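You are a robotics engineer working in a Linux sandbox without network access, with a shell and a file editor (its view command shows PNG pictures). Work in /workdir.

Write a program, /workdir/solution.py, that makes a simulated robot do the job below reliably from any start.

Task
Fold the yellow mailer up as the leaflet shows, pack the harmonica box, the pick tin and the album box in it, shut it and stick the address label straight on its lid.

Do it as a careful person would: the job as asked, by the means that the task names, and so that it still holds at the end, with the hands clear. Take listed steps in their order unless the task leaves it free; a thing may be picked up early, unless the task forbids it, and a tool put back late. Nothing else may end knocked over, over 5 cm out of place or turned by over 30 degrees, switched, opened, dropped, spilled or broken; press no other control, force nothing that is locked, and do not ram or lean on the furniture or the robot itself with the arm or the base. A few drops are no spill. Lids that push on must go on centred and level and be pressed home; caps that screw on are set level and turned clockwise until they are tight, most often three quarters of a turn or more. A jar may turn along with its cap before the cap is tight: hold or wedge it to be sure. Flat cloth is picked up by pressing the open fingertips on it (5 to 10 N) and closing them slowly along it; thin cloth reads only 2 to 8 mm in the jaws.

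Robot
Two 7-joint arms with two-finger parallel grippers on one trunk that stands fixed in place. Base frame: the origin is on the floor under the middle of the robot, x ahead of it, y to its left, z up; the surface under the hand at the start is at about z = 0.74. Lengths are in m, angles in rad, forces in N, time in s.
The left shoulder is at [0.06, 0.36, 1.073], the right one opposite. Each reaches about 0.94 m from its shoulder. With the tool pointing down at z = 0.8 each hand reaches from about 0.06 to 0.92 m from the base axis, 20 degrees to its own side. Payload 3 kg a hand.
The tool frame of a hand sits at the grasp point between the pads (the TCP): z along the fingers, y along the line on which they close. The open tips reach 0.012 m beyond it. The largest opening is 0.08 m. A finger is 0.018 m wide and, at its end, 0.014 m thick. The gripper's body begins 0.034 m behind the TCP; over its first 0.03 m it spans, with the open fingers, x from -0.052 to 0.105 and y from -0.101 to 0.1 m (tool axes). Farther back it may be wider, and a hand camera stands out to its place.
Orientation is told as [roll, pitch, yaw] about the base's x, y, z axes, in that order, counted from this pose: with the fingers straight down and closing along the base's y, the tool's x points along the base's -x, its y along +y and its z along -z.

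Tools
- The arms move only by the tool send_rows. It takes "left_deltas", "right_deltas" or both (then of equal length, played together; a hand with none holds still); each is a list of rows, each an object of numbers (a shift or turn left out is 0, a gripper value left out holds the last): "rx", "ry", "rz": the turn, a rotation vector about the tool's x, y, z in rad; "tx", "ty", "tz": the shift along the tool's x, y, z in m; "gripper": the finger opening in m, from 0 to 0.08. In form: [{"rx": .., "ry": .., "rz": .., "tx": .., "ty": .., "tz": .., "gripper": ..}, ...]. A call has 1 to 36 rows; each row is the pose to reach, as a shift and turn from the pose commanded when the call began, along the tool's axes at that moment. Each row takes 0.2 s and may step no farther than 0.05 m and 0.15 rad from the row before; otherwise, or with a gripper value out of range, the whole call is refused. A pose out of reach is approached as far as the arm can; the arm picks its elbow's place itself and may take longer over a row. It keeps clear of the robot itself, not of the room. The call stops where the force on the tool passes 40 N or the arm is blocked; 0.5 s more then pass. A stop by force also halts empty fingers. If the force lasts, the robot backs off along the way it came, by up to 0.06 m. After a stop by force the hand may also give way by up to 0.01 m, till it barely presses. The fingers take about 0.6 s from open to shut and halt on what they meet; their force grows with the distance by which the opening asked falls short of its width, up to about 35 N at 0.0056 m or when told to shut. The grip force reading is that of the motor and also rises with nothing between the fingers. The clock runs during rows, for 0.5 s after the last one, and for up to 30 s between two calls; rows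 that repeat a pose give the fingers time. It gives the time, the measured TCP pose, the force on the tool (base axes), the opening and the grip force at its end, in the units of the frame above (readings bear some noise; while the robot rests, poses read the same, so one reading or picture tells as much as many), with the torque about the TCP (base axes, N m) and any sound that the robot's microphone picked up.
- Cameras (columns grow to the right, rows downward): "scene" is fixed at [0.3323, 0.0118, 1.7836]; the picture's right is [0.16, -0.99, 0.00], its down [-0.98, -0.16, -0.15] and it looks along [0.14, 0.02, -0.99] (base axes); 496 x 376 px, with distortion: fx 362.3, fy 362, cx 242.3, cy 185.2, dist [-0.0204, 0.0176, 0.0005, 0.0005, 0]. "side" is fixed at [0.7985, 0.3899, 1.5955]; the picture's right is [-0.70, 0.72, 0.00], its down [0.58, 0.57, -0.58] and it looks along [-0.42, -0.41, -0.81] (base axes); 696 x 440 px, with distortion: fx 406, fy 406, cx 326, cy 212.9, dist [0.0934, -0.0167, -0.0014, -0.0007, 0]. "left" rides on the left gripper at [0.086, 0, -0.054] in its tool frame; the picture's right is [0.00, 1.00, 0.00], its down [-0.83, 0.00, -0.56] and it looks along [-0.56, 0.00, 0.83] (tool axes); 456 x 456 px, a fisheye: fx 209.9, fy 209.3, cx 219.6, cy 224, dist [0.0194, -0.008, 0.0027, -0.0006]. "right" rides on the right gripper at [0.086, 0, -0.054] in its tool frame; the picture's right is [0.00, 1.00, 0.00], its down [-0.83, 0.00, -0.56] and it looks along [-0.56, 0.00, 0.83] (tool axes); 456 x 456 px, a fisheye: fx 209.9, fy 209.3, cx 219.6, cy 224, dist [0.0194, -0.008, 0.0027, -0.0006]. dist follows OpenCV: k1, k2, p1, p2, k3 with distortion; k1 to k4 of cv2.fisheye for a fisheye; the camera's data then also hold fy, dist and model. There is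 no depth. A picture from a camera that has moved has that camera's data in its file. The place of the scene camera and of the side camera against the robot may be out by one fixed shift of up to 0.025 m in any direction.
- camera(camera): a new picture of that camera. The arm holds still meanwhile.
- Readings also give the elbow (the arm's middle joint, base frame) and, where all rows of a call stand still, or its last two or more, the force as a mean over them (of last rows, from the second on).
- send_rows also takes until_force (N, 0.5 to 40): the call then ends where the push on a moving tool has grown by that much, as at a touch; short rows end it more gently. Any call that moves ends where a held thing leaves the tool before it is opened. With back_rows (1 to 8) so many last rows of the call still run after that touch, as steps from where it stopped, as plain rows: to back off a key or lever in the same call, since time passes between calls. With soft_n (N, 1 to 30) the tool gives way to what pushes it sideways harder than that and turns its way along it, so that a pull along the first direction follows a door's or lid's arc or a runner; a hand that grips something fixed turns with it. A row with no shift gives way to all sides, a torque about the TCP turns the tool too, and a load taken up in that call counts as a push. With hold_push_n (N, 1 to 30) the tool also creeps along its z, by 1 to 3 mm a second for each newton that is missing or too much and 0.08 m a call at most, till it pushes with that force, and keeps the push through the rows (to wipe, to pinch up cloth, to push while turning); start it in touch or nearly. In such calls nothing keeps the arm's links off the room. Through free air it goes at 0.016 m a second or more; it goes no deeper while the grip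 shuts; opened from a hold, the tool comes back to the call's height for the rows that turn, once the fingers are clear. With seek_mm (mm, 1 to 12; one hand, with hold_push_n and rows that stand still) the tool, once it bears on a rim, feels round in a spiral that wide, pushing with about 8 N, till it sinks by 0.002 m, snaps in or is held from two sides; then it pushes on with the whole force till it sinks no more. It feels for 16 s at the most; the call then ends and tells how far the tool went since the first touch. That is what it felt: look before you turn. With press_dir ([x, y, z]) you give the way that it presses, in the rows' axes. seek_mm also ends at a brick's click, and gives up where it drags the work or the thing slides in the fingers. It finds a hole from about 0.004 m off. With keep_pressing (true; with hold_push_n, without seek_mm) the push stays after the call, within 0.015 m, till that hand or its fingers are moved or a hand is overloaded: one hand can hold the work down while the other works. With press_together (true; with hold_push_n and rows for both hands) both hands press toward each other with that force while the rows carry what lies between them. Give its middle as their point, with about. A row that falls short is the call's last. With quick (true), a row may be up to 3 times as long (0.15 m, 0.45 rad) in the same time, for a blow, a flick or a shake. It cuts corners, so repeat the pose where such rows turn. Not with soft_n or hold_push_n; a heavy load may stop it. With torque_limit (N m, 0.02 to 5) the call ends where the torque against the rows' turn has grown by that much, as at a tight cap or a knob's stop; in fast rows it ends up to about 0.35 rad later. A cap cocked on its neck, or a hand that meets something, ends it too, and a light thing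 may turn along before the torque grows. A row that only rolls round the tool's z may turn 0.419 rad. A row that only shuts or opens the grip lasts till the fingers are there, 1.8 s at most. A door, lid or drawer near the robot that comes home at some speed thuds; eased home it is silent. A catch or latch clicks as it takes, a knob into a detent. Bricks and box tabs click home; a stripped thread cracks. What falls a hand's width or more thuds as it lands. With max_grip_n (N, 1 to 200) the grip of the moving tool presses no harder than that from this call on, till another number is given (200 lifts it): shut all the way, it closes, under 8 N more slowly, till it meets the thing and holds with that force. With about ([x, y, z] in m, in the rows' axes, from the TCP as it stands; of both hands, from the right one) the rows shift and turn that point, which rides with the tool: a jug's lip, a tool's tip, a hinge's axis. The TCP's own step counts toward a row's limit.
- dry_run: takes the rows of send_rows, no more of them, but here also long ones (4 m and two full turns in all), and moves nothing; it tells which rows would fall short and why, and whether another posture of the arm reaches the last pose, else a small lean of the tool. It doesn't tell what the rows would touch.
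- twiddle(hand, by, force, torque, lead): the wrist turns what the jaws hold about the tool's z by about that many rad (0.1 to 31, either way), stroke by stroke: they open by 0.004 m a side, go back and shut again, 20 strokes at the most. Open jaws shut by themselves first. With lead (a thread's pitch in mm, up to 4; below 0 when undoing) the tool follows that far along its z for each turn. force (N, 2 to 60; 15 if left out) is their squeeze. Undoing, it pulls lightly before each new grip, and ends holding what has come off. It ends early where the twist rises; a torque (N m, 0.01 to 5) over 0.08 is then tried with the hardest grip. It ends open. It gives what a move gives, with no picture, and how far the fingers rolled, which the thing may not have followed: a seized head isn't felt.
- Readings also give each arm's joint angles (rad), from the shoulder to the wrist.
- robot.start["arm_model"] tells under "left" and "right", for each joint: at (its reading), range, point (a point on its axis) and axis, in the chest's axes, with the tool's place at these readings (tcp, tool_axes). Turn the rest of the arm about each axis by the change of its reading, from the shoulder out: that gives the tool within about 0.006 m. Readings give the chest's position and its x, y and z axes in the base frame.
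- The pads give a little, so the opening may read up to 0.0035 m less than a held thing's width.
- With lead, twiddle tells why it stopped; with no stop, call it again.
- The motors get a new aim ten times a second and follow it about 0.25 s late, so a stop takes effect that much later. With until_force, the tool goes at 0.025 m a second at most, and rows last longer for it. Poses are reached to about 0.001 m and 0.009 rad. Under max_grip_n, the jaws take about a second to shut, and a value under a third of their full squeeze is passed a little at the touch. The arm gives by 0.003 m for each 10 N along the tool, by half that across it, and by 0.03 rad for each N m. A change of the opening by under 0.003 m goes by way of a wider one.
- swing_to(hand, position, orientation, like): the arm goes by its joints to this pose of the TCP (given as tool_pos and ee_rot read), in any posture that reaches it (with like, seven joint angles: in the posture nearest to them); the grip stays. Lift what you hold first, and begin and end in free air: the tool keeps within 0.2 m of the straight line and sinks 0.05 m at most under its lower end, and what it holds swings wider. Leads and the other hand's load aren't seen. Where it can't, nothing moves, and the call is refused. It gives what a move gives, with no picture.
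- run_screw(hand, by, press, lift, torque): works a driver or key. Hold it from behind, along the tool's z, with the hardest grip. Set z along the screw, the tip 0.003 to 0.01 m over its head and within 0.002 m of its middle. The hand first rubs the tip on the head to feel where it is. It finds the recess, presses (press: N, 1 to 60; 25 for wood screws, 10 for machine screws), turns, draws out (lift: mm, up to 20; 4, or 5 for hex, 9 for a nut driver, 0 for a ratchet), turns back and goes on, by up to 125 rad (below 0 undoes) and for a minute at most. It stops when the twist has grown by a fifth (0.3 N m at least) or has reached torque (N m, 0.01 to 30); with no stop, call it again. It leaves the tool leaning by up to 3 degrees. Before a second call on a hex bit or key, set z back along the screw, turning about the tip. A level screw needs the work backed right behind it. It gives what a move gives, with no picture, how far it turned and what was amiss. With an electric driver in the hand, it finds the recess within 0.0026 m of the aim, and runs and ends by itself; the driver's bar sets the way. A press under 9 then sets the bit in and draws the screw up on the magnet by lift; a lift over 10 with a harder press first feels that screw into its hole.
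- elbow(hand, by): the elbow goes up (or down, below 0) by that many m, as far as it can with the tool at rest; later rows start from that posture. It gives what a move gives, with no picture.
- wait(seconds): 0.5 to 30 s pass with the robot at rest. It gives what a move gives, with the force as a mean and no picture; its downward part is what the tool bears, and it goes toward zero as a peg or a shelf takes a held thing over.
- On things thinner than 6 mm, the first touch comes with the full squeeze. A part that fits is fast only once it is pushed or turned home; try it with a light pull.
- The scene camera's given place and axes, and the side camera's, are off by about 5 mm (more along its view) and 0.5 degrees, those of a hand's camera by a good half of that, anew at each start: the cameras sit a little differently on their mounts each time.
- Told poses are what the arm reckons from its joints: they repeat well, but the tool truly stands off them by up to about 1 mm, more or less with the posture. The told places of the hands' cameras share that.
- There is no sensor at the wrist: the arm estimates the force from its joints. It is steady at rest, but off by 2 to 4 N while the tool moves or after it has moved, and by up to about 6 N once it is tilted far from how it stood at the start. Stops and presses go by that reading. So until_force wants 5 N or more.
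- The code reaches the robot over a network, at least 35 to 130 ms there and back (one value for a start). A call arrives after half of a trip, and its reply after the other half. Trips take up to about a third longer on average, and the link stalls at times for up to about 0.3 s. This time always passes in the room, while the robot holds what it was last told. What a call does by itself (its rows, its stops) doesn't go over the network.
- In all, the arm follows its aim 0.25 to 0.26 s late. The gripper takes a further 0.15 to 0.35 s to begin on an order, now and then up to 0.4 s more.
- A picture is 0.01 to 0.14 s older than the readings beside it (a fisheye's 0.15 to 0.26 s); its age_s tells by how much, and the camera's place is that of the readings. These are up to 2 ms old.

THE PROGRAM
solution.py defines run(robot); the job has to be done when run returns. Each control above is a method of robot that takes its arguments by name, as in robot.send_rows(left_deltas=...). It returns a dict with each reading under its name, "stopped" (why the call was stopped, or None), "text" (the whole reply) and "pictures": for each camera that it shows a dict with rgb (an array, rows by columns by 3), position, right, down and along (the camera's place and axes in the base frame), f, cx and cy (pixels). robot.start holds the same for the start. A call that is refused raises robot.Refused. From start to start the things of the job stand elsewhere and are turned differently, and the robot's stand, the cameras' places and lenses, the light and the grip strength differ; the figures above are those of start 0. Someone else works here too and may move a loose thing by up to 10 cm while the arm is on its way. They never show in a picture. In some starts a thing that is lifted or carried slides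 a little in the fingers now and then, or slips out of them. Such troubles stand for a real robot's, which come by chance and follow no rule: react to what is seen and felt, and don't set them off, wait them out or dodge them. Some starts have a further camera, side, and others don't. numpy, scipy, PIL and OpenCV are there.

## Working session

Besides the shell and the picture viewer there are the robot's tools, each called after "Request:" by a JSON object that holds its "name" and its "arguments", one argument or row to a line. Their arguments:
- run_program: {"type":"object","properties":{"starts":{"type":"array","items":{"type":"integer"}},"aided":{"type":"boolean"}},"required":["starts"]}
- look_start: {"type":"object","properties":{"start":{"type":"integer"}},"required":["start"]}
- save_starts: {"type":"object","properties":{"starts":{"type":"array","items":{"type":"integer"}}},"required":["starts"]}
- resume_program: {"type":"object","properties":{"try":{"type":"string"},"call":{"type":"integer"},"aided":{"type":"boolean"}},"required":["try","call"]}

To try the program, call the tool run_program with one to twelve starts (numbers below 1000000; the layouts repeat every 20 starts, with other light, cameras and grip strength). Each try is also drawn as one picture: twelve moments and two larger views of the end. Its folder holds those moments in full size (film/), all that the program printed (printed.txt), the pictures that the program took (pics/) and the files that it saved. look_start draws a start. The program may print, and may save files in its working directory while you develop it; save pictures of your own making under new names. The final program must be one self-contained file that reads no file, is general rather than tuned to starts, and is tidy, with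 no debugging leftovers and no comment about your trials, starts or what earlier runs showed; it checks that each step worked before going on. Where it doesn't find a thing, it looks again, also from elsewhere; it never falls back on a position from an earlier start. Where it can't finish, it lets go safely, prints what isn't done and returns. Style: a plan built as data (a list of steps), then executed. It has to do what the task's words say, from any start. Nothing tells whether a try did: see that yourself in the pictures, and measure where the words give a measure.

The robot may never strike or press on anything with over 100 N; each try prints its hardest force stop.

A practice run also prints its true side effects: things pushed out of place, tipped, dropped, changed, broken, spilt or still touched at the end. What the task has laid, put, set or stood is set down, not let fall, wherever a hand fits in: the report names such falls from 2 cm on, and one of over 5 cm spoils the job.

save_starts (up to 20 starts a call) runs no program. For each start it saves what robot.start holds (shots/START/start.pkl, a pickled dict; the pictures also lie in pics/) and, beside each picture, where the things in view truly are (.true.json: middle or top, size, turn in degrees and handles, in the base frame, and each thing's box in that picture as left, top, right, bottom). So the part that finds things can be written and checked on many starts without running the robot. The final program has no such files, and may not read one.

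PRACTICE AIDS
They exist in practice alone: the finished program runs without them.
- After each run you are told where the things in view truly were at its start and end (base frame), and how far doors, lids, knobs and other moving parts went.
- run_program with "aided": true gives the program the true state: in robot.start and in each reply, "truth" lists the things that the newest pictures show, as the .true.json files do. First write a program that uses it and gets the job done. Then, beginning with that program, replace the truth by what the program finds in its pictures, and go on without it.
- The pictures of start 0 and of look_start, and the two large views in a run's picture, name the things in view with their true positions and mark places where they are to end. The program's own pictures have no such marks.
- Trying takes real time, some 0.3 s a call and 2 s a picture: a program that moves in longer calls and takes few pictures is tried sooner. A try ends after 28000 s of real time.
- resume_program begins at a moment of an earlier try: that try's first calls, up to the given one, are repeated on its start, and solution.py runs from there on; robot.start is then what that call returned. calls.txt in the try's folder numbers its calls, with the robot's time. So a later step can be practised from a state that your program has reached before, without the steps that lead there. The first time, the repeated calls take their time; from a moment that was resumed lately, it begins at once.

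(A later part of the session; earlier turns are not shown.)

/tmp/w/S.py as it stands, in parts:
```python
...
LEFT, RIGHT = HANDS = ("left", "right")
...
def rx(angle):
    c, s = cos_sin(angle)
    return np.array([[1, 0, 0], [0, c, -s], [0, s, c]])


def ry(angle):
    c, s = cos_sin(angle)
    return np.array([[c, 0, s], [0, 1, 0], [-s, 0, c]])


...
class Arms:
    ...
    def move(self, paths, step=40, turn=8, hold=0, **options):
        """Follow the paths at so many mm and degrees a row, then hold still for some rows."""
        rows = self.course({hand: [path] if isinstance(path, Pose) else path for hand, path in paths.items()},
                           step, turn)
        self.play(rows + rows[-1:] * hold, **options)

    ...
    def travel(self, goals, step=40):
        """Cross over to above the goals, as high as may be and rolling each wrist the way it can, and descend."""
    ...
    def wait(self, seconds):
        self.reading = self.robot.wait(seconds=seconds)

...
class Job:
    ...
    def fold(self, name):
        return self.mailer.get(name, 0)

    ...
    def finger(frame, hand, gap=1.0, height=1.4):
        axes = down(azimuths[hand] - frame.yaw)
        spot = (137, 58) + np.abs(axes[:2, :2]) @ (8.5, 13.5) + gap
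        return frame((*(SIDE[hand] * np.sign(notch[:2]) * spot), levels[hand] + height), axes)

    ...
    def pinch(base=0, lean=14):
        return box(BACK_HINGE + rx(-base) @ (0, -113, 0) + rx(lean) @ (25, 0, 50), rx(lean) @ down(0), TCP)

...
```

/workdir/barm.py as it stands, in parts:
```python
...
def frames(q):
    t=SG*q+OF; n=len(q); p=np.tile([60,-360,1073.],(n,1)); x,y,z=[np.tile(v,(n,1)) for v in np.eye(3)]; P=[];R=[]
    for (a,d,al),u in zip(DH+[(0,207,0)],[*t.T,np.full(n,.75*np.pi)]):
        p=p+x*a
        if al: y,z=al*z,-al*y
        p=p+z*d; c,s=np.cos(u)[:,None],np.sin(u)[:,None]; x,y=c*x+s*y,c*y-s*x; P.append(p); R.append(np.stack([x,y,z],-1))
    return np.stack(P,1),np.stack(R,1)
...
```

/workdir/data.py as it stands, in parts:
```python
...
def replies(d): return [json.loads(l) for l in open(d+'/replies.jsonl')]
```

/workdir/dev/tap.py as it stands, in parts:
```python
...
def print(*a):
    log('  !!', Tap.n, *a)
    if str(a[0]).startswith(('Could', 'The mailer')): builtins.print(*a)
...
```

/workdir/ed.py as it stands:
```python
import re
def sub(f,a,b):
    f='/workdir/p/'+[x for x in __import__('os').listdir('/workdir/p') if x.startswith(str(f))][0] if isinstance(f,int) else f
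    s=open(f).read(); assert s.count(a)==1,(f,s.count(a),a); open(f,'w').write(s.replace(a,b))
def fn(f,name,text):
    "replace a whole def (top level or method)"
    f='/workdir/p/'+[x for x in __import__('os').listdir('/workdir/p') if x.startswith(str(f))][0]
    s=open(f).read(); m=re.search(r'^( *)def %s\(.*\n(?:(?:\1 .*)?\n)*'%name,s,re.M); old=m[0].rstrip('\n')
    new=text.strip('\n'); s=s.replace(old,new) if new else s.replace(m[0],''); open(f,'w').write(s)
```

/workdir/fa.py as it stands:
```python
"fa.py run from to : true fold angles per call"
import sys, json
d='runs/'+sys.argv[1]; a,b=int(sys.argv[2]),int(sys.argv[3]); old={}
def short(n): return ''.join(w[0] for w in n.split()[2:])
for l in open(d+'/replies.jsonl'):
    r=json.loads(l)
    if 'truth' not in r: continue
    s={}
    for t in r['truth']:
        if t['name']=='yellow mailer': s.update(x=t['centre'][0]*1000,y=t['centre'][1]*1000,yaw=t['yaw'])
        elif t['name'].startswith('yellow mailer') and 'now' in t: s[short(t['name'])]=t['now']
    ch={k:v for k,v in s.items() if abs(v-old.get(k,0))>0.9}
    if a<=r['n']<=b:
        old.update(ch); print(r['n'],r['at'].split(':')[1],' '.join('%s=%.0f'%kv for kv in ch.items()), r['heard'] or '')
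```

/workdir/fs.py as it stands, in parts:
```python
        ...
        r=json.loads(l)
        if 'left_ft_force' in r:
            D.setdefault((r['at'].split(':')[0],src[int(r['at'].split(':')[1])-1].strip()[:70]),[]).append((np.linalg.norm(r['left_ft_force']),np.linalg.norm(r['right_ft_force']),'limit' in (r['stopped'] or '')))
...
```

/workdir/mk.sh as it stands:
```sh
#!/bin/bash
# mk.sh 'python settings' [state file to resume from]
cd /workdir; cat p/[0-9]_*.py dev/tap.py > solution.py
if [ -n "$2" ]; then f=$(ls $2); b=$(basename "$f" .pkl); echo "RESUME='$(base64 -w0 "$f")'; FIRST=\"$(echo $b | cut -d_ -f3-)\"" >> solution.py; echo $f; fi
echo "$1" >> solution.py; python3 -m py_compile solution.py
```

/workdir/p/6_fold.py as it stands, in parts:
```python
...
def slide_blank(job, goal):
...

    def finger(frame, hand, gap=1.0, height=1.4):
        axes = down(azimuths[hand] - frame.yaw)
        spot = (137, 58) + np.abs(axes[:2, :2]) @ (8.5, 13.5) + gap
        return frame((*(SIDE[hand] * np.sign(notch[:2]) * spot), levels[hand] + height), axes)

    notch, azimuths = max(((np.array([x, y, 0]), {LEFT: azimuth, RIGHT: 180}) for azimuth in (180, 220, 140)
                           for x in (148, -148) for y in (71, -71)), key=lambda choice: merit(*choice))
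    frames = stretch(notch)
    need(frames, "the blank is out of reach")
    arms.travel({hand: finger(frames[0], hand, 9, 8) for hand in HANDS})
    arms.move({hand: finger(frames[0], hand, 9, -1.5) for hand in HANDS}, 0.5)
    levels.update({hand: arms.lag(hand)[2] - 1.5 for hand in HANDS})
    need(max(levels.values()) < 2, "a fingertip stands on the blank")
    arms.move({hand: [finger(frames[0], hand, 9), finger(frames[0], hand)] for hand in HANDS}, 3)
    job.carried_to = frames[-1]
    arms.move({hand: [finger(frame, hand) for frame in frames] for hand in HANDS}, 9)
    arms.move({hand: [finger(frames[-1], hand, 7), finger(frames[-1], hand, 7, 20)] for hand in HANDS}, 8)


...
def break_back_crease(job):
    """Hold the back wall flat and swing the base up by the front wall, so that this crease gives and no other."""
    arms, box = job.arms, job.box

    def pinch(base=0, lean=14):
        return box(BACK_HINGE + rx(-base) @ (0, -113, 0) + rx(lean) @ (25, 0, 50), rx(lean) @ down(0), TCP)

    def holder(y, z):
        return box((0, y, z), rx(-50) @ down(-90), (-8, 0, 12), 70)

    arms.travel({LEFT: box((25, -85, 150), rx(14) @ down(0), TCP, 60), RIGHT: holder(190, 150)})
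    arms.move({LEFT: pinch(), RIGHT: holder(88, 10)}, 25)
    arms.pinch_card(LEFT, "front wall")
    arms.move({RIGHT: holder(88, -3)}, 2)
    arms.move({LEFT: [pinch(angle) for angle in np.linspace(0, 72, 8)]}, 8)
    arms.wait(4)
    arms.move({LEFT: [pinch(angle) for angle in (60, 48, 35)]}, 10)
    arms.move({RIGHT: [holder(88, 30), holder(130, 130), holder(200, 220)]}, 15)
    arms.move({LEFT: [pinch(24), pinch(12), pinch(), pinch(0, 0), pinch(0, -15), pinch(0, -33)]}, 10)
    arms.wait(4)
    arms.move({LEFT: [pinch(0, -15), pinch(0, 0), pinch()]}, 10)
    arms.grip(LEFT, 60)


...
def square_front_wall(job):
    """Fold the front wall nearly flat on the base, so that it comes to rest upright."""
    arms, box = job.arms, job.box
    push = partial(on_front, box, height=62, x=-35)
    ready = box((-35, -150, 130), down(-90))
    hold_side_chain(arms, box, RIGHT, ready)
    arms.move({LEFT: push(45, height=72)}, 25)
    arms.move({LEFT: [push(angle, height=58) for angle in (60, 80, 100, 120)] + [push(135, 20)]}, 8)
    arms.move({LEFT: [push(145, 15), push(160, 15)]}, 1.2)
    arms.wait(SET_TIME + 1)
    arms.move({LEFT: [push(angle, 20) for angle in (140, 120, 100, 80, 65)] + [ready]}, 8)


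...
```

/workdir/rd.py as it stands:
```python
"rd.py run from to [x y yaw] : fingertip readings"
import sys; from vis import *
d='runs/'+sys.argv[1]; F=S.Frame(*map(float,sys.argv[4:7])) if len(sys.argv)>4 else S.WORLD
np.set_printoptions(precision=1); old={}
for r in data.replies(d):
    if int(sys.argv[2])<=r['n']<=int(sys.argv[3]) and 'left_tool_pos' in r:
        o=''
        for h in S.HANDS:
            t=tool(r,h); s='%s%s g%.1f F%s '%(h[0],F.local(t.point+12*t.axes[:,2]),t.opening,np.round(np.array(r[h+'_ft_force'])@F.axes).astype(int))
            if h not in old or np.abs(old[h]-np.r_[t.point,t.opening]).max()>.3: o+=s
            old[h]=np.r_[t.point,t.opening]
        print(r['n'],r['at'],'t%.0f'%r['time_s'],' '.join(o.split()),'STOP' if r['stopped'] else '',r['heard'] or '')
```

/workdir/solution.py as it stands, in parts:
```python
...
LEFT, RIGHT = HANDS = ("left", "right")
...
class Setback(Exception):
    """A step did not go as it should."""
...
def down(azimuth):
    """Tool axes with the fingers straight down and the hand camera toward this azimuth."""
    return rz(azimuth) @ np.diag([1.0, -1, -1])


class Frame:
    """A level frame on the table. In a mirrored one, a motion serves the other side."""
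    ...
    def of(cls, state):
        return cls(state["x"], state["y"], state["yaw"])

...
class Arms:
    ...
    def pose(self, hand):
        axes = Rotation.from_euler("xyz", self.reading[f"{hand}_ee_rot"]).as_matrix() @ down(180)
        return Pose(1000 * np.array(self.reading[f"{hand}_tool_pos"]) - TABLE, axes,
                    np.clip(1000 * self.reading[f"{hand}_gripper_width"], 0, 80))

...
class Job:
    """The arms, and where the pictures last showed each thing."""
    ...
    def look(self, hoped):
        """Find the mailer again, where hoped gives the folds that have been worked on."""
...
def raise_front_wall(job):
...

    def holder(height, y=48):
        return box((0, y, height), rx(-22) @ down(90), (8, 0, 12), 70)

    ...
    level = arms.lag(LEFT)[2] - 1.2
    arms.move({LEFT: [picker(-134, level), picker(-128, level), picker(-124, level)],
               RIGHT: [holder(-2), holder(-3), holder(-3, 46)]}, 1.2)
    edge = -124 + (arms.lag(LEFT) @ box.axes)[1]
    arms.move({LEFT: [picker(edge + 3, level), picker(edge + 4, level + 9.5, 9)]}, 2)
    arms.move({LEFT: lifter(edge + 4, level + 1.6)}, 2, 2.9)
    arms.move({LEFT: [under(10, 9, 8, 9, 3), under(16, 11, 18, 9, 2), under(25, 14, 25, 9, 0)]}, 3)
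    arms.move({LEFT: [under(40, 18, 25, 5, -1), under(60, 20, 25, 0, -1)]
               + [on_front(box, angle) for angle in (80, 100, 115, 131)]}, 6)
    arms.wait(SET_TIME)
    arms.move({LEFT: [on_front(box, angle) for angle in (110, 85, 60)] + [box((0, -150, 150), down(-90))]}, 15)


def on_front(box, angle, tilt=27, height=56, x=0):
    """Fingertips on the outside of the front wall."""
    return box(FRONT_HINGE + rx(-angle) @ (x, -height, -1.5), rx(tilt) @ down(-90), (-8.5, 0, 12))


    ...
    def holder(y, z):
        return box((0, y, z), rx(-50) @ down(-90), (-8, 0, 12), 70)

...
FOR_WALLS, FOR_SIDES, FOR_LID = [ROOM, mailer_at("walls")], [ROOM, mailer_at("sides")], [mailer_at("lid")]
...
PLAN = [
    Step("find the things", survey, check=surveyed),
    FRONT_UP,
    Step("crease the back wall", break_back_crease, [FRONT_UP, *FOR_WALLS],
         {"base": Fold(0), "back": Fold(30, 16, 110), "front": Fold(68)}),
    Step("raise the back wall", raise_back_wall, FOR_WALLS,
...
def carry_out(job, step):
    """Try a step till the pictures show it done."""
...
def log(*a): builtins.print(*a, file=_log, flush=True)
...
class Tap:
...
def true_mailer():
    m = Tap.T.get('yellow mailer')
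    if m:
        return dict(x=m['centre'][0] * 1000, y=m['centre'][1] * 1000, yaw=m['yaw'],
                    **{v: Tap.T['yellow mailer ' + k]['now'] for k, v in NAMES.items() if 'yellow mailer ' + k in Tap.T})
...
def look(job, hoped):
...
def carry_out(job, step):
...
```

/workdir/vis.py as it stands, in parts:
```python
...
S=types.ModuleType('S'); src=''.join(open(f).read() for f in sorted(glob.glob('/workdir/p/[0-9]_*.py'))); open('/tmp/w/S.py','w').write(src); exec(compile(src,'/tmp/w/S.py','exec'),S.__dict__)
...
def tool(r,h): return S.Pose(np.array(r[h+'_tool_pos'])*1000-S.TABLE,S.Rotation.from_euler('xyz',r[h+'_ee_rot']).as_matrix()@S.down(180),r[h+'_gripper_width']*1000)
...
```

Request:
{"name": "run_program", "arguments": {
  "starts": [400,406,508,510,414,501],
  "aided": true
}}

```text
start 400: the program ran to its end; ended at 1047 s after 453 calls; force stops 6, the hardest at 40 N; side effects: none; picture: runs/045_start400/film.png
truly, at the start (base frame, m): yellow mailer middle [0.486, 0.079, 0.742], turned 138.0 degrees; harmonica box middle [0.305, -0.247, 0.75], turned 3.0 degrees; yellow mailer inside top [0.483, 0.076, 0.743], turned 138.0 degrees; pick tin middle [0.629, -0.18, 0.748], turned 91.0 degrees; album box middle [0.439, -0.325, 0.748], turned 93.0 degrees; address label middle [0.527, 0.345, 0.815], turned -90.0 degrees; label feeder middle [0.566, 0.345, 0.777], turned -90.0 degrees; yellow mailer front wall middle [0.548, 0.147, 0.742], turned to -0.0 degrees (shut 90.0, open 0.0); yellow mailer left front ear middle [0.628, 0.072, 0.742], turned to -0.0 degrees (shut 90.0, open 0.0); yellow mailer right front ear middle [0.465, 0.22, 0.742], turned to -0.0 degrees (shut 90.0, open 0.0); yellow mailer left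 lid wing middle [0.44, -0.125, 0.742], turned to -0.0 degrees (shut 90.0, open 0.0); yellow mailer left back ear middle [0.507, -0.062, 0.742], turned to -0.0 degrees (shut 90.0, open 0.0); yellow mailer left outer wall middle [0.578, -0.004, 0.742], turned to 0.0 degrees (shut 90.0, open 0.0); yellow mailer right outer wall middle [0.394, 0.162, 0.742], turned to 0.0 degrees (shut 90.0, open 0.0); leaflet middle [0.874, 0.02, 0.873], turned -90.0 degrees; yellow mailer left wall top middle [0.607, -0.03, 0.742], turned to -0.0 degrees (shut 90.0, open 0.0)
truly, at the end (base frame, m): yellow mailer middle [0.467, -0.016, 0.742], turned 179.0 degrees; harmonica box middle [0.67, -0.34, 0.75], turned 0.0 degrees; yellow mailer inside top [0.467, -0.02, 0.743], turned 179.0 degrees; pick tin middle [0.387, 0.3, 0.748], turned 60.0 degrees; album box middle [0.292, 0.276, 0.748], turned 45.0 degrees; address label middle [0.527, 0.345, 0.815], turned -90.0 degrees; yellow mailer left front ear middle [0.578, 0.073, 0.742], turned to 0.0 degrees (shut 90.0, open 0.0); yellow mailer right back ear middle [0.355, -0.104, 0.742], turned to 0.0 degrees (shut 90.0, open 0.0); yellow mailer left wall top middle [0.629, -0.018, 0.742], turned to -0.0 degrees (shut 90.0, open 0.0); yellow mailer right inner wall middle [0.266, -0.012, 0.742], turned to -0.0 degrees (shut 90.0, open 0.0); yellow mailer right wall top middle [0.304, -0.013, 0.742], turned to 0.0 degrees (shut 90.0, open 0.0); yellow mailer left inner wall middle [0.668, -0.019, 0.742], turned to -0.0 degrees (shut 90.0, open 0.0); yellow mailer left outer wall middle [0.591, -0.018, 0.742], turned to 0.2 degrees (shut 90.0, open 0.0); yellow mailer right lid wing middle [0.36, -0.196, 0.742], turned to -0.0 degrees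 (shut 90.0, open 0.0); yellow mailer right outer wall middle [0.343, -0.014, 0.742], turned to 0.0 degrees (shut 90.0, open 0.0); yellow mailer front wall middle [0.468, 0.076, 0.742], turned to 0.0 degrees (shut 90.0, open 0.0)
truly, parts that move: yellow mailer front wall turns from 90 (shut) to 0 (open) degrees: -0 at the start, -0 to 0.1 on the way, 0 at the end; yellow mailer left front ear turns from 90 (shut) to 0 (open) degrees: -0 at the start, -0 to -0 on the way, 0 at the end; yellow mailer right front ear turns from 90 (shut) to 0 (open) degrees: -0 at the start, -0 to -0 on the way, -0 at the end; yellow mailer left lid wing turns from 90 (shut) to 0 (open) degrees: -0 at the start, -0 to -0 on the way, 0 at the end; yellow mailer left back ear turns from 90 (shut) to 0 (open) degrees: -0 at the start, -0 to 0.3 on the way, 0.3 at the end; yellow mailer left outer wall turns from 90 (shut) to 0 (open) degrees: 0 at the start, 0 to 0.4 on the way, 0.2 at the end; yellow mailer right outer wall turns from 90 (shut) to 0 (open) degrees: 0 at the start, 0 to 0 on the way, 0 at the end; yellow mailer left wall top turns from 90 (shut) to 0 (open) degrees: -0 at the start, -0 to -0 on the way, -0 at the end

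start 406: the program ran to its end; ended at 1060 s after 457 calls; force stops 4, the hardest at 40 N; side effects: none; picture: runs/045_start406/film.png
truly, at the start (base frame, m): yellow mailer middle [0.372, 0.004, 0.742], turned -77.0 degrees; harmonica box middle [0.613, -0.15, 0.75], turned 16.0 degrees; yellow mailer inside top [0.376, 0.004, 0.743], turned -77.0 degrees; pick tin middle [0.328, -0.285, 0.748], turned -117.0 degrees; album box middle [0.627, -0.249, 0.748], turned -71.0 degrees; address label middle [0.598, 0.3, 0.815], turned -66.0 degrees; label feeder middle [0.634, 0.316, 0.777], turned -66.0 degrees; yellow mailer tuck flap middle [0.634, 0.065, 0.741], turned to 0.0 degrees (shut 90.0, open 0.0); yellow mailer left lid wing middle [0.526, 0.146, 0.742], turned to -0.0 degrees (shut 90.0, open 0.0); yellow mailer lid middle [0.549, 0.045, 0.742], turned to -0.0 degrees (shut 90.0, open 0.0); yellow mailer right inner wall middle [0.418, -0.192, 0.742], turned to -0.0 degrees (shut 90.0, open 0.0); yellow mailer right wall top middle [0.409, -0.155, 0.742], turned to -0.0 degrees (shut 90.0, open 0.0); leaflet middle [0.886, -0.042, 0.873], turned -88.0 degrees; yellow mailer right outer wall middle [0.4, -0.117, 0.742], turned to 0.0 degrees (shut 90.0, open 0.0); yellow mailer right back ear middle [0.485, -0.083, 0.742], turned to -0.0 degrees (shut 90.0, open 0.0); yellow mailer left back ear middle [0.435, 0.131, 0.742], turned to -0.0 degrees (shut 90.0, open 0.0)
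truly, at the end (base frame, m): yellow mailer middle [0.438, -0.032, 0.742], turned 180.0 degrees; harmonica box middle [0.473, 0.224, 0.75], turned 165.0 degrees; yellow mailer inside top [0.438, -0.036, 0.743], turned 180.0 degrees; pick tin middle [0.304, 0.273, 0.748], turned 15.0 degrees; album box middle [0.398, 0.284, 0.748], turned 0.0 degrees; address label middle [0.598, 0.3, 0.815], turned -66.0 degrees; yellow mailer left front ear middle [0.548, 0.059, 0.742], turned to 0.0 degrees (shut 90.0, open 0.0); yellow mailer right back ear middle [0.327, -0.122, 0.742], turned to 0.1 degrees (shut 90.0, open 0.0); yellow mailer right inner wall middle [0.237, -0.032, 0.742], turned to -0.0 degrees (shut 90.0, open 0.0); yellow mailer left wall top middle [0.601, -0.032, 0.742], turned to 0.0 degrees (shut 90.0, open 0.0); yellow mailer right wall top middle [0.275, -0.032, 0.742], turned to -0.0 degrees (shut 90.0, open 0.0); yellow mailer left inner wall middle [0.639, -0.032, 0.742], turned to -0.0 degrees (shut 90.0, open 0.0); yellow mailer left outer wall middle [0.562, -0.032, 0.742], turned to 0.0 degrees (shut 90.0, open 0.0); yellow mailer right outer wall middle [0.314, -0.032, 0.742], turned to 0.0 degrees (shut 90.0, open 0.0); yellow mailer right lid wing middle [0.334, -0.214, 0.742], turned to 0.0 degrees (shut 90.0, open 0.0); yellow mailer front wall middle [0.438, 0.06, 0.742], turned to -0.0 degrees (shut 90.0, open 0.0)
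truly, parts that move: yellow mailer tuck flap turns from 90 (shut) to 0 (open) degrees: 0 at the start, 0 to 0 on the way, -0 at the end; yellow mailer left lid wing turns from 90 (shut) to 0 (open) degrees: -0 at the start, -0 to -0 on the way, -0 at the end; yellow mailer lid turns from 90 (shut) to 0 (open) degrees: -0 at the start, -0 to -0 on the way, -0 at the end; yellow mailer right inner wall turns from 90 (shut) to 0 (open) degrees: -0 at the start, -0 to -0 on the way, -0 at the end; yellow mailer right wall top turns from 90 (shut) to 0 (open) degrees: -0 at the start, -0 to 0.1 on the way, -0 at the end; yellow mailer right outer wall turns from 90 (shut) to 0 (open) degrees: 0 at the start, 0 to 0.1 on the way, 0 at the end; yellow mailer right back ear turns from 90 (shut) to 0 (open) degrees: -0 at the start, -0 to 0.1 on the way, 0.1 at the end; yellow mailer left back ear turns from 90 (shut) to 0 (open) degrees: -0 at the start, -0 to -0 on the way, 0 at the end

start 508: the program ran to its end; ended at 1024 s after 459 calls; force stops 7, the hardest at 40 N; side effects: none; picture: runs/045_start508/film.png
truly, at the start (base frame, m): yellow mailer middle [0.405, 0.011, 0.741], turned -77.0 degrees; harmonica box middle [0.384, -0.247, 0.75], turned 91.0 degrees; yellow mailer inside top [0.409, 0.012, 0.743], turned -77.0 degrees; pick tin middle [0.498, -0.278, 0.748], turned -19.0 degrees; album box middle [0.676, -0.143, 0.748], turned 86.0 degrees; address label middle [0.644, 0.381, 0.815], turned -63.0 degrees; label feeder middle [0.679, 0.399, 0.777], turned -63.0 degrees; yellow mailer right inner wall middle [0.451, -0.185, 0.741], turned to 0.0 degrees (shut 90.0, open 0.0); yellow mailer right wall top middle [0.442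, -0.147, 0.741], turned to 0.0 degrees (shut 90.0, open 0.0); yellow mailer left lid wing middle [0.559, 0.153, 0.741], turned to 0.0 degrees (shut 90.0, open 0.0); yellow mailer right outer wall middle [0.434, -0.109, 0.741], turned to -0.0 degrees (shut 90.0, open 0.0); yellow mailer tuck flap middle [0.668, 0.072, 0.741], turned to -0.0 degrees (shut 90.0, open 0.0); yellow mailer right back ear middle [0.519, -0.075, 0.741], turned to 0.0 degrees (shut 90.0, open 0.0); yellow mailer right front ear middle [0.342, -0.117, 0.741], turned to -0.0 degrees (shut 90.0, open 0.0); yellow mailer lid middle [0.583, 0.053, 0.741], turned to -0.0 degrees (shut 90.0, open 0.0); yellow mailer left back ear middle [0.469, 0.139, 0.741], turned to 0.0 degrees (shut 90.0, open 0.0)
truly, at the end (base frame, m): yellow mailer middle [0.481, 0.008, 0.742], turned -180.0 degrees; harmonica box middle [0.688, -0.288, 0.75], turned 0.0 degrees; yellow mailer inside top [0.481, 0.004, 0.743], turned -180.0 degrees; pick tin middle [0.401, 0.288, 0.748], turned -180.0 degrees; album box middle [0.481, 0.271, 0.748], turned 180.0 degrees; address label middle [0.644, 0.381, 0.815], turned -63.0 degrees; yellow mailer left front ear middle [0.591, 0.099, 0.742], turned to -0.0 degrees (shut 90.0, open 0.0); yellow mailer right back ear middle [0.371, -0.082, 0.742], turned to 0.2 degrees (shut 90.0, open 0.0); yellow mailer left wall top middle [0.644, 0.009, 0.742], turned to 0.0 degrees (shut 90.0, open 0.0); yellow mailer right inner wall middle [0.28, 0.008, 0.742], turned to -0.0 degrees (shut 90.0, open 0.0); yellow mailer right wall top middle [0.318, 0.008, 0.742], turned to 0.0 degrees (shut 90.0, open 0.0); yellow mailer left inner wall middle [0.682, 0.009, 0.742], turned to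 -0.0 degrees (shut 90.0, open 0.0); yellow mailer left outer wall middle [0.605, 0.009, 0.742], turned to 0.0 degrees (shut 90.0, open 0.0); yellow mailer right lid wing middle [0.378, -0.174, 0.742], turned to 0.0 degrees (shut 90.0, open 0.0); yellow mailer right outer wall middle [0.357, 0.008, 0.742], turned to 0.0 degrees (shut 90.0, open 0.0); yellow mailer front wall middle [0.481, 0.1, 0.742], turned to -0.0 degrees (shut 90.0, open 0.0)
truly, parts that move: yellow mailer right inner wall turns from 90 (shut) to 0 (open) degrees: 0 at the start, 0 to 0 on the way, -0 at the end; yellow mailer right wall top turns from 90 (shut) to 0 (open) degrees: 0 at the start, 0 to 0.1 on the way, 0 at the end; yellow mailer left lid wing turns from 90 (shut) to 0 (open) degrees: 0 at the start, 0 to 0 on the way, -0 at the end; yellow mailer right outer wall turns from 90 (shut) to 0 (open) degrees: -0 at the start, -0 to -0 on the way, 0 at the end; yellow mailer tuck flap turns from 90 (shut) to 0 (open) degrees: -0 at the start, -0 to -0 on the way, -0 at the end; yellow mailer right back ear turns from 90 (shut) to 0 (open) degrees: 0 at the start, 0 to 0.3 on the way, 0.2 at the end; yellow mailer right front ear turns from 90 (shut) to 0 (open) degrees: -0 at the start, -0 to -0 on the way, 0 at the end; yellow mailer lid turns from 90 (shut) to 0 (open) degrees: -0 at the start, -0 to -0 on the way, -0 at the end

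start 510: the program ran to its end; ended at 996 s after 436 calls; force stops 4, the hardest at 40 N; side effects: none; picture: runs/045_start510/film.png
truly, at the start (base frame, m): yellow mailer middle [0.495, -0.134, 0.742], turned 50.0 degrees; harmonica box middle [0.56, -0.349, 0.75], turned 170.0 degrees; yellow mailer inside top [0.492, -0.131, 0.743], turned 50.0 degrees; pick tin middle [0.741, -0.255, 0.748], turned 37.0 degrees; album box middle [0.708, -0.463, 0.748], turned -13.0 degrees; address label middle [0.674, 0.128, 0.815], turned -82.0 degrees; yellow mailer right inner wall middle [0.624, 0.021, 0.742], turned to -0.0 degrees (shut 90.0, open 0.0); yellow mailer right wall top middle [0.6, -0.009, 0.742], turned to -0.0 degrees (shut 90.0, open 0.0); yellow mailer right outer wall middle [0.575, -0.039, 0.742], turned to -0.0 degrees (shut 90.0, open 0.0); label feeder middle [0.712, 0.134, 0.777], turned -82.0 degrees; yellow mailer right back ear middle [0.496, 0.009, 0.742], turned to -0.0 degrees (shut 90.0, open 0.0); yellow mailer right front ear middle [0.635, -0.107, 0.742], turned to -0.0 degrees (shut 90.0, open 0.0); yellow mailer left front ear middle [0.494, -0.277, 0.742], turned to 0.0 degrees (shut 90.0, open 0.0); yellow mailer left inner wall middle [0.367, -0.288, 0.742], turned to -0.0 degrees (shut 90.0, open 0.0); yellow mailer left wall top middle [0.391, -0.259, 0.742], turned to -0.0 degrees (shut 90.0, open 0.0); yellow mailer right lid wing middle [0.422, 0.062, 0.742], turned to -0.0 degrees (shut 90.0, open 0.0)
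truly, at the end (base frame, m): yellow mailer middle [0.537, -0.143, 0.742], turned 179.0 degrees; harmonica box middle [0.479, -0.504, 0.75], turned -180.0 degrees; yellow mailer inside top [0.537, -0.147, 0.743], turned 179.0 degrees; pick tin middle [0.38, -0.469, 0.748], turned 90.0 degrees; album box middle [0.708, -0.463, 0.748], turned -13.0 degrees; address label middle [0.674, 0.128, 0.815], turned -82.0 degrees; yellow mailer left front ear middle [0.648, -0.053, 0.742], turned to 0.0 degrees (shut 90.0, open 0.0); yellow mailer right back ear middle [0.425, -0.232, 0.742], turned to 0.1 degrees (shut 90.0, open 0.0); yellow mailer left wall top middle [0.7, -0.145, 0.742], turned to 0.0 degrees (shut 90.0, open 0.0); yellow mailer right inner wall middle [0.336, -0.14, 0.742], turned to -0.0 degrees (shut 90.0, open 0.0); yellow mailer right wall top middle [0.374, -0.141, 0.742], turned to -0.0 degrees (shut 90.0, open 0.0); yellow mailer left inner wall middle [0.738, -0.145, 0.742], turned to -0.0 degrees (shut 90.0, open 0.0); yellow mailer left outer wall middle [0.661, -0.144, 0.742], turned to 0.0 degrees (shut 90.0, open 0.0); yellow mailer right lid wing middle [0.431, -0.323, 0.742], turned to 0.0 degrees (shut 90.0, open 0.0); yellow mailer right outer wall middle [0.413, -0.141, 0.742], turned to 0.0 degrees (shut 90.0, open 0.0); yellow mailer front wall middle [0.538, -0.051, 0.742], turned to -0.0 degrees (shut 90.0, open 0.0)
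truly, parts that move: yellow mailer right inner wall turns from 90 (shut) to 0 (open) degrees: -0 at the start, -0 to -0 on the way, -0 at the end; yellow mailer right wall top turns from 90 (shut) to 0 (open) degrees: -0 at the start, -0 to -0 on the way, -0 at the end; yellow mailer right outer wall turns from 90 (shut) to 0 (open) degrees: -0 at the start, -0 to -0 on the way, 0 at the end; yellow mailer right back ear turns from 90 (shut) to 0 (open) degrees: -0 at the start, -0 to 0.2 on the way, 0.1 at the end; yellow mailer right front ear turns from 90 (shut) to 0 (open) degrees: -0 at the start, -0 to -0 on the way, 0 at the end; yellow mailer left front ear turns from 90 (shut) to 0 (open) degrees: 0 at the start, 0 to 0.2 on the way, 0 at the end; yellow mailer left inner wall turns from 90 (shut) to 0 (open) degrees: -0 at the start, -0 to -0 on the way, -0 at the end; yellow mailer left wall top turns from 90 (shut) to 0 (open) degrees: -0 at the start, -0 to 0.1 on the way, 0 at the end

start 414: the program ran to its end; ended at 991 s after 445 calls; force stops 6, the hardest at 40 N; side effects: none; picture: runs/045_start414/film.png
truly, at the start (base frame, m): yellow mailer middle [0.559, 0.024, 0.742], turned 20.0 degrees; harmonica box middle [0.431, -0.228, 0.75], turned -3.0 degrees; yellow mailer inside top [0.558, 0.028, 0.743], turned 20.0 degrees; pick tin middle [0.764, -0.146, 0.748], turned -1.0 degrees; album box middle [0.612, -0.251, 0.748], turned 49.0 degrees; address label middle [0.699, 0.291, 0.815], turned -79.0 degrees; yellow mailer back wall middle [0.528, 0.111, 0.742], turned to -0.0 degrees (shut 90.0, open 0.0); yellow mailer left front ear middle [0.485, -0.098, 0.742], turned to -0.0 degrees (shut 90.0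, open 0.0); yellow mailer lid middle [0.498, 0.196, 0.742], turned to -0.0 degrees (shut 90.0, open 0.0); yellow mailer front wall middle [0.59, -0.062, 0.742], turned to -0.0 degrees (shut 90.0, open 0.0); yellow mailer right back ear middle [0.632, 0.146, 0.742], turned to -0.0 degrees (shut 90.0, open 0.0); yellow mailer right lid wing middle [0.595, 0.23, 0.742], turned to -0.0 degrees (shut 90.0, open 0.0); yellow mailer left back ear middle [0.425, 0.073, 0.742], turned to -0.0 degrees (shut 90.0, open 0.0); yellow mailer left lid wing middle [0.401, 0.161, 0.742], turned to -0.0 degrees (shut 90.0, open 0.0); yellow mailer tuck flap middle [0.469, 0.278, 0.741], turned to 0.0 degrees (shut 90.0, open 0.0); yellow mailer right outer wall middle [0.676, 0.065, 0.742], turned to 0.0 degrees (shut 90.0, open 0.0)
truly, at the end (base frame, m): yellow mailer middle [0.482, 0.008, 0.741], turned 179.0 degrees; harmonica box middle [0.384, -0.34, 0.75], turned 0.0 degrees; yellow mailer inside top [0.482, 0.004, 0.743], turned 179.0 degrees; pick tin middle [0.727, -0.297, 0.748], turned -15.0 degrees; album box middle [0.656, -0.31, 0.748], turned 60.0 degrees; address label middle [0.699, 0.291, 0.815], turned -79.0 degrees; yellow mailer left front ear middle [0.593, 0.097, 0.742], turned to 0.1 degrees (shut 90.0, open 0.0); yellow mailer right back ear middle [0.371, -0.082, 0.742], turned to 0.1 degrees (shut 90.0, open 0.0); yellow mailer left wall top middle [0.645, 0.006, 0.742], turned to 0.0 degrees (shut 90.0, open 0.0); yellow mailer right inner wall middle [0.281, 0.01, 0.742], turned to -0.0 degrees (shut 90.0, open 0.0); yellow mailer right wall top middle [0.319, 0.01, 0.742], turned to -0.0 degrees (shut 90.0, open 0.0); yellow mailer left inner wall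 middle [0.683, 0.005, 0.742], turned to -0.0 degrees (shut 90.0, open 0.0); yellow mailer left outer wall middle [0.606, 0.006, 0.742], turned to 0.0 degrees (shut 90.0, open 0.0); yellow mailer right lid wing middle [0.377, -0.173, 0.742], turned to 0.0 degrees (shut 90.0, open 0.0); yellow mailer right outer wall middle [0.358, 0.009, 0.742], turned to 0.0 degrees (shut 90.0, open 0.0); yellow mailer front wall middle [0.483, 0.099, 0.742], turned to 0.0 degrees (shut 90.0, open 0.0)
truly, parts that move: yellow mailer back wall turns from 90 (shut) to 0 (open) degrees: -0 at the start, -0 to -0 on the way, 0 at the end; yellow mailer left front ear turns from 90 (shut) to 0 (open) degrees: -0 at the start, -0 to 0.5 on the way, 0.1 at the end; yellow mailer lid turns from 90 (shut) to 0 (open) degrees: -0 at the start, -0 to -0 on the way, -0 at the end; yellow mailer front wall turns from 90 (shut) to 0 (open) degrees: -0 at the start, -0 to -0 on the way, 0 at the end; yellow mailer right back ear turns from 90 (shut) to 0 (open) degrees: -0 at the start, -0 to 0.1 on the way, 0.1 at the end; yellow mailer right lid wing turns from 90 (shut) to 0 (open) degrees: -0 at the start, -0 to -0 on the way, 0 at the end; yellow mailer left back ear turns from 90 (shut) to 0 (open) degrees: -0 at the start, -0 to 0.1 on the way, 0.1 at the end; yellow mailer left lid wing turns from 90 (shut) to 0 (open) degrees: -0 at the start, -0 to 0.1 on the way, 0 at the end

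start 501: the program ran to its end; ended at 1016 s after 449 calls; force stops 14, the hardest at 40 N; side effects: none; picture: runs/045_start501/film.png
truly, at the start (base frame, m): yellow mailer middle [0.459, 0.008, 0.742], turned -38.0 degrees; harmonica box middle [0.386, -0.168, 0.75], turned -25.0 degrees; yellow mailer inside top [0.461, 0.012, 0.743], turned -38.0 degrees; pick tin middle [0.546, -0.204, 0.748], turned -79.0 degrees; album box middle [0.712, -0.227, 0.748], turned 42.0 degrees; address label middle [0.636, 0.343, 0.815], turned -70.0 degrees; yellow mailer tuck flap middle [0.625, 0.22, 0.741], turned to 0.0 degrees (shut 90.0, open 0.0); yellow mailer lid middle [0.571, 0.152, 0.742], turned to -0.0 degrees (shut 90.0, open 0.0); label feeder middle [0.672, 0.357, 0.777], turned -70.0 degrees; yellow mailer right lid wing middle [0.652, 0.088, 0.742], turned to -0.0 degrees (shut 90.0, open 0.0); yellow mailer left lid wing middle [0.49, 0.215, 0.742], turned to -0.0 degrees (shut 90.0, open 0.0); yellow mailer back wall middle [0.516, 0.081, 0.742], turned to -0.0 degrees (shut 90.0, open 0.0); yellow mailer right back ear middle [0.601, 0.011, 0.742], turned to -0.0 degrees (shut 90.0, open 0.0); yellow mailer left back ear middle [0.428, 0.148, 0.742], turned to -0.0 degrees (shut 90.0, open 0.0); leaflet middle [0.937, 0.073, 0.873], turned -83.0 degrees; yellow mailer right outer wall middle [0.556, -0.068, 0.742], turned to 0.0 degrees (shut 90.0, open 0.0)
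truly, at the end (base frame, m): yellow mailer middle [0.481, 0.001, 0.742], turned -180.0 degrees; harmonica box middle [0.389, 0.232, 0.75], turned 0.0 degrees; yellow mailer inside top [0.481, -0.003, 0.743], turned -180.0 degrees; pick tin middle [0.345, 0.283, 0.748], turned -90.0 degrees; album box middle [0.437, 0.299, 0.748], turned 135.0 degrees; address label middle [0.636, 0.343, 0.815], turned -70.0 degrees; yellow mailer left front ear middle [0.592, 0.091, 0.742], turned to 0.0 degrees (shut 90.0, open 0.0); yellow mailer right back ear middle [0.371, -0.09, 0.742], turned to 0.1 degrees (shut 90.0, open 0.0); yellow mailer left wall top middle [0.644, 0.001, 0.742], turned to 0.0 degrees (shut 90.0, open 0.0); yellow mailer right inner wall middle [0.28, 0.001, 0.742], turned to -0.0 degrees (shut 90.0, open 0.0); yellow mailer right wall top middle [0.319, 0.001, 0.742], turned to -0.0 degrees (shut 90.0, open 0.0); yellow mailer left inner wall middle [0.683, 0.001, 0.742], turned to -0.0 degrees (shut 90.0, open 0.0); yellow mailer left outer wall middle [0.605, 0.001, 0.742], turned to 0.0 degrees (shut 90.0, open 0.0); yellow mailer right lid wing middle [0.378, -0.182, 0.742], turned to 0.1 degrees (shut 90.0, open 0.0); yellow mailer right outer wall middle [0.357, 0.001, 0.742], turned to 0.0 degrees (shut 90.0, open 0.0); yellow mailer front wall middle [0.481, 0.092, 0.742], turned to -0.0 degrees (shut 90.0, open 0.0)
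truly, parts that move: yellow mailer tuck flap turns from 90 (shut) to 0 (open) degrees: 0 at the start, 0 to 0 on the way, 0 at the end; yellow mailer lid turns from 90 (shut) to 0 (open) degrees: -0 at the start, -0 to -0 on the way, -0 at the end; yellow mailer right lid wing turns from 90 (shut) to 0 (open) degrees: -0 at the start, -0 to 0.1 on the way, 0.1 at the end; yellow mailer left lid wing turns from 90 (shut) to 0 (open) degrees: -0 at the start, -0 to -0 on the way, 0 at the end; yellow mailer back wall turns from 90 (shut) to 0 (open) degrees: -0 at the start, -0 to -0 on the way, 0 at the end; yellow mailer right back ear turns from 90 (shut) to 0 (open) degrees: -0 at the start, -0 to 0.1 on the way, 0.1 at the end; yellow mailer left back ear turns from 90 (shut) to 0 (open) degrees: -0 at the start, -0 to 0.2 on the way, 0.1 at the end; yellow mailer right outer wall turns from 90 (shut) to 0 (open) degrees: 0 at the start, 0 to 0 on the way, 0 at the end
```

```bash
cd /workdir && for d in runs/045_*; do awk '{n[$1]++; s[$1]+=$2} END{for(k in n) printf "%s %d/%d  ",k,s[k],n[k]; print ""}' $d/res.txt; done; cat runs/045_*/res.txt | awk '{n[$1]++; s[$1]+=$2} END{for(k in n) printf "%s %d/%d  ",k,s[k],n[k]; print ""}'; grep -h " 1 " runs/045_*/res.txt | sed 's/stopped in//; s/: the.* g/ g/' | sort | paste - - - 
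```

```text
A 0/4  B 0/4  C 0/4  D 0/4  E 0/4  a 2/20  b 0/20  c 1/20  d 3/20  
A 0/4  B 0/4  C 0/4  D 0/4  E 0/4  a 2/20  b 0/20  c 0/20  d 2/20  
A 0/4  B 2/4  C 0/4  D 0/4  E 0/4  a 2/20  b 0/20  c 2/20  d 0/20  
A 0/4  B 0/4  C 0/4  D 0/4  E 0/4  a 7/20  b 0/20  c 3/20  d 4/20  
A 0/4  B 0/4  C 0/4  D 0/4  E 0/4  a 0/20  b 0/20  c 2/20  d 3/20  
A 0/4  B 0/4  C 0/4  D 0/4  E 0/4  a 1/20  b 0/20  c 2/20  d 1/20  
A 0/24  B 2/24  C 0/24  D 0/24  E 0/24  a 14/120  b 0/120  c 10/120  d 13/120  
B 1  row 13 (right hand) g 0.0 69.9	B 1  row 13 (right hand) g 0.0 69.9	a 1  row 10 (right hand) g 0.0 0.0
a 1  row 10 (right hand) g 0.0 0.0	a 1  row 10 (right hand) g 0.0 0.0	a 1  row 10 (right hand) g 0.0 0.0
a 1  row 11 (right hand) g 0.0 0.0	a 1  row 11 (right hand) g 0.0 0.0	a 1  row 11 (right hand) g 0.0 0.0
a 1  row 11 (right hand) g 0.0 13.4	a 1  row 11 (right hand) g 0.0 14.0	a 1  row 19 (right hand) g 0.0 4.0
a 1  row 9 (right hand) g 0.0 0.0	a 1  row 9 (right hand) g 0.0 0.0	a 1  row 9 (right hand) g 0.0 0.0
a 1  row 9 (right hand) g 0.0 0.0	c 1  row 10 (right hand) g 0.0 0.0	c 1  row 10 (right hand) g 0.0 0.0
c 1  row 10 (right hand) g 0.0 0.0	c 1  row 10 (right hand) g 0.0 0.0	c 1  row 10 (right hand) g 0.0 0.0
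c 1  row 11 (right hand) g 0.0 0.0	c 1  row 11 (right hand) g 0.0 0.0	c 1  row 11 (right hand) g 0.0 0.0
c 1  row 11 (right hand) g 0.0 1.6	c 1  row 9 (right hand) g 0.0 0.0	d 1  row 10 (right hand) g 0.0 0.0
d 1  row 10 (right hand) g 0.0 0.0	d 1  row 10 (right hand) g 0.0 0.0	d 1  row 11 (right hand) g 0.0 0.0
d 1  row 11 (right hand) g 0.0 0.0	d 1  row 8 (right hand) g 0.0 0.0	d 1  row 8 (right hand) g 0.0 0.0
d 1  row 8 (right hand) g 0.0 5.7	d 1  row 9 (right hand) g 0.0 0.0	d 1  row 9 (right hand) g 0.0 0.0
d 1  row 9 (right hand) g 0.0 0.0	d 1  row 9 (right hand) g 0.0 0.0	d 1  row 9 (right hand) g 0.0 0.0
```

```bash
cd /workdir && python3 - <<'E'
from vis import *
for d in sorted(glob.glob('runs/045_*')):
    R=[r for r in data.replies(d) if r['at'].startswith('<lambda>')]
    out={}
    for i,r in enumerate(R):
        if r['stopped']: continue
        out.setdefault('abcd'[i%4],[]).append([(tool(r,h).point+12*tool(r,h).axes[:,2])[2] for h in S.HANDS]+[r[h+'_ft_force'][2] for h in S.HANDS])
    print(d[-3:],len(R),{k:np.median(v,0) for k,v in out.items() if k in 'ab'})
E
```

```text
400 80 {'a': array([0.7 , 0.3 , 4.1 , 7.05]), 'b': array([ 1.47,  1.12,  6.35, 10.3 ])}
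406 80 {'a': array([ 0.2, -0.2,  5.1,  8.8]), 'b': array([1.02, 0.57, 5.85, 8.1 ])}
414 80 {'b': array([0.82, 1.12, 4.55, 8.3 ]), 'a': array([0. , 0.3, 2.1, 6.4])}
501 80 {'a': array([ 0.2, -0.1,  5.9,  3.6]), 'b': array([1.07, 0.82, 6.25, 6.6 ])}
508 80 {'a': array([0.4 , 0.2 , 4.15, 5.8 ]), 'b': array([1.22, 1.12, 5.75, 8.6 ])}
510 80 {'a': array([-0.1,  0.4,  2.5,  6.6]), 'b': array([0.82, 1.22, 4.9 , 8.85])}
```

```bash
cd /workdir && cat > /tmp/e.py <<'E'
from ed import *
sub(6,'''    def finger(frame, hand, gap=1.0, height=1.4):''','''    def finger(frame, hand, gap=1.0, height=1.4, lean=0):''')
sub(6,'''levels[hand] + height), axes)''','''levels[hand] + height), axes @ rx(lean) @ ry(lean))''')
sub(6,'''    arms.travel({hand: finger(frames[0], hand, 9, 8) for hand in HANDS})
    arms.move({hand: finger(frames[0], hand, 9, -1.5) for hand in HANDS}, 0.5)
''','''    # The fingertips feel for the table with a corner, which meets it more gently than their flat end.
    arms.travel({hand: finger(frames[0], hand, 9, 8, 2.5) for hand in HANDS})
    arms.move({hand: finger(frames[0], hand, 9, -0.7, 2.5) for hand in HANDS}, 0.5)
''')
sub(6,'''    arms.move({LEFT: push(45, height=72)}, 25)
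''','''    arms.move({LEFT: push(np.clip(job.fold("front") - 20, 6, 45), height=72)}, 25)
''')
sub(6,'''    arms.move({LEFT: [pinch(24), pinch(12), pinch(), pinch(0, 0), pinch(0, -15), pinch(0, -33)]}, 10)
    arms.wait(4)
    arms.move({LEFT: [pinch(0, -15), pinch(0, 0), pinch()]}, 10)
''','''    arms.move({LEFT: [pinch(24), pinch(12)] + [pinch(1.5, lean) for lean in (14, 0, -15, -34.5)]}, 10)
    arms.wait(4)
    arms.move({LEFT: [pinch(1.5, lean) for lean in (-15, 0, 14)]}, 10)
''')
E
PYTHONPATH=/workdir python3 /tmp/e.py; python3 fa.py 040_start501 95 175; python3 rd.py 040_start501 130 150
```

```text
95 660 x=476 y=-4 yaw=-180 
96 850  
97 850  
98 851  
99 834  
100 834  
101 982  
102 983  
103 984  
104 986 y=-5 
105 989 x=477 fw=6 
106 990 x=476 
107 991 x=478 y=-7 fw=16 bw=2 
108 992 y=-6 fw=129 bw=0 
109 994  
110 995 y=-5 fw=74 
111 1631  
112 1631  
113 660  
114 850  
115 850  
116 851  
117 834  
118 834  
119 1013  
120 1014  
121 1015 y=-6 fw=76 
122 1016 y=-5 
123 1017 y=-44 yaw=-179 bw=71 fw=6 
124 1018  
125 1019 y=-15 bw=34 fw=41 row=1 
126 1020 y=-16 yaw=-180 
127 1021 x=477 y=-5 fw=122 bw=32 
128 1022 x=478 
129 1023 x=477 fw=76 bw=30 
130 1024 x=478 fw=67 
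131 660  
132 850  
133 850  
134 851  
135 834  
136 834  
137 1031  
138 1032  
139 1033 row=-0 
140 1045  
141 1046 y=-2 yaw=-179 bw=97 
142 1048 y=1 yaw=-178 bw=138 rbe=-3 lbe=-3 
143 1049 y=2 bw=140 rbe=-7 lbe=-7 
144 1050 y=1 rbe=-1 bw=78 
145 660  
146 850  
147 850  
148 851  
149 834  
150 834  
151 1031  
152 1032  
153 1033  
154 1060  
155 1061 y=-1 fw=134 lbe=-1 
156 1062 y=-2 yaw=-179 fw=150 rfe=-29 lfe=-29 
157 1063 fw=156 lfe=-56 rfe=-56 
158 1064 rfe=-28 fw=92 lfe=-28 
159 660 y=-1 
160 850  
161 850  
162 851  
163 834  
164 834  
165 838  
166 838  
167 1085  
168 1086  
169 1087  
170 1088 y=-2 yaw=-178 fw=90 bw=76 
171 1101 x=480 y=-76 yaw=-90 fw=88 bw=75 
172 1102 fw=90 
173 1092  
174 1093  
175 660  
130 break_back_crease:1024 t286 l[451.4 60.4 38.2] g60.2 F[-1 0 0] r[ 477.9 -199.5 226.2] g70.0 F[-1 -1 2]  
131 rise:660 t289 l[450.7 60.4 320.6] g60.2 F[ 0 -1 1] r[ 473.1 -196.7 324.6] g70.0 F[0 0 0]  
132 watch:850 t290 l[426.9 145.5 319.8] g60.2 F[ 0 -2 1] r[ 473.5 -196.7 323.8] g70.0 F[0 0 1]  
133 watch:850 t292 l[427. 145.2 319.7] g60.2 F[-1 -1 1] r[ 427.3 -214.5 320.5] g70.0 F[ 0 -2 0]  
134 watch:851 t294 l[427. 145.2 319.7] g0.0 F[-1 -2 0] r[ 427. -214.6 320.3] g0.0 F[-1 -2 0]  
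137 hold_side_chain:1031 t301 l[311.9 -6.7 38.8] g76.4 F[-1 0 1] r[ 433.4 -320.5 170.7] g0.0 F[ 0 -2 3]  
138 hold_side_chain:1032 t302 l[311.9 -6.5 12.7] g76.4 F[0 0 2]  
139 hold_side_chain:1033 t304 l[312.3 -6.6 6.3] g76.4 F[ 0 4 21]  
140 raise_back_wall:1045 t306 r[ 433. -298.5 46.4] g0.0 F[ 0 -2 2]  
141 raise_back_wall:1046 t313 r[432.2 -58.6 58.3] g0.0 F[ 1 -3 2]  
142 raise_back_wall:1048 t315 l[312.6 -6.3 6.3] g76.4 F[-1 5 21] r[432.6 -16.7 40.2] g0.0 F[ 0 -11 6]  
143 raise_back_wall:1049 t322 r[432.3 -15.5 39.2] g0.0 F[ 2 -8 4]  
144 raise_back_wall:1050 t327 r[ 433.1 -206.3 251.4] g0.0 F[ 0 -1 1]  
145 rise:660 t330 l[311.7 -6. 320.7] g76.4 F[-1 -1 0] r[ 432.8 -205.9 322.2] g0.0 F[-1 -2 2]  
146 watch:850 t331 l[427.1 145.2 320.3] g76.4 F[-2 0 1] r[ 433.2 -205.9 323.1] g0.0 F[-1 -1 1]  
147 watch:850 t333 l[426.5 144.4 320.3] g76.4 F[ 0 -1 2] r[ 426.8 -214.6 320.2] g0.0 F[ 0 -1 0]  
148 watch:851 t335 l[426.6 144.5 320.3] g0.0 F[-1 -1 2]  
```

```bash
cd /workdir && cat > /tmp/e.py <<'E'
from ed import *
sub(6,'''    def holder(height, y=48):
        return box((0, y, height), rx(-22) @ down(90), (8, 0, 12), 70)''','''    def holder(height, y=48, roll=0):
        return box((0, y, height), ry(roll) @ rx(-22) @ down(90), (8, 0, 12), 70)''')
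sub(6,'''               + [on_front(box, angle) for angle in (80, 100, 115, 131)]}, 6)''','''               + [on_front(box, angle) for angle in (80, 100, 115, 131)], RIGHT: holder(-0.5, 46, 4)}, 6)''')
E
PYTHONPATH=/workdir python3 /tmp/e.py; ./mk.sh 'USE_TRUTH=False'; cat >> solution.py <<'E'
def run(robot):
    job = Job(Tap(robot)); arms = job.arms
    R = open('res.txt', 'w')
    def trial(tag, f):
        try: f(); bad = ''
        except Setback as e: bad = str(e)[:40]
        R.write('%s %d %s g %.1f %.1f\n' % (tag, bool(bad), bad, arms.pose(LEFT).opening, arms.pose(RIGHT).opening)); R.flush()
    try:
        for s in PLAN[:2]: carry_out(job, s)
        cfg = dict(A=(-3, 46, 0), F=(-0.5, 46, 4))
        for k in range(12):
            for tag, last in cfg.items():
                box = Frame.of(true_mailer())
                h = lambda z, y=48, roll=0: box((0, y, z), ry(roll) @ rx(-22) @ down(90), (8, 0, 12), 70)
                arms.travel({RIGHT: h(12), LEFT: on_front(box, 55)._replace(opening=40)})
                def f():
                    arms.move({RIGHT: [h(6), h(-3), h(-3, 46), h(*last)]}, 1.5)
                    arms.move({LEFT: [on_front(box, a) for a in (80, 100, 120, 100, 80, 55) * 2]}, 10)
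                trial(tag, f)
                with suppress(Setback): arms.move({RIGHT: h(12), LEFT: on_front(box, 55)}, 8)
        job.look({'front': 75})
        wait, n = arms.wait, []
        def broken(s):
            n.append(s)
            if len(n) == 1: return wait(s)
        move = arms.move
        def cut(paths, *a, **k):
            if LEFT in paths and len(paths[LEFT]) == 6:
                move({LEFT: paths[LEFT][:4]}, *a, **k); raise Setback('injected')
            move(paths, *a, **k)
        for s in FOR_WALLS: carry_out(job, s)
        arms.move = cut
        carry_out(job, PLAN[2])
        del arms.move
        for s in PLAN[3:5]: carry_out(job, s)
    except Exception: log(traceback.format_exc())
E
```

```text
(no output)
```

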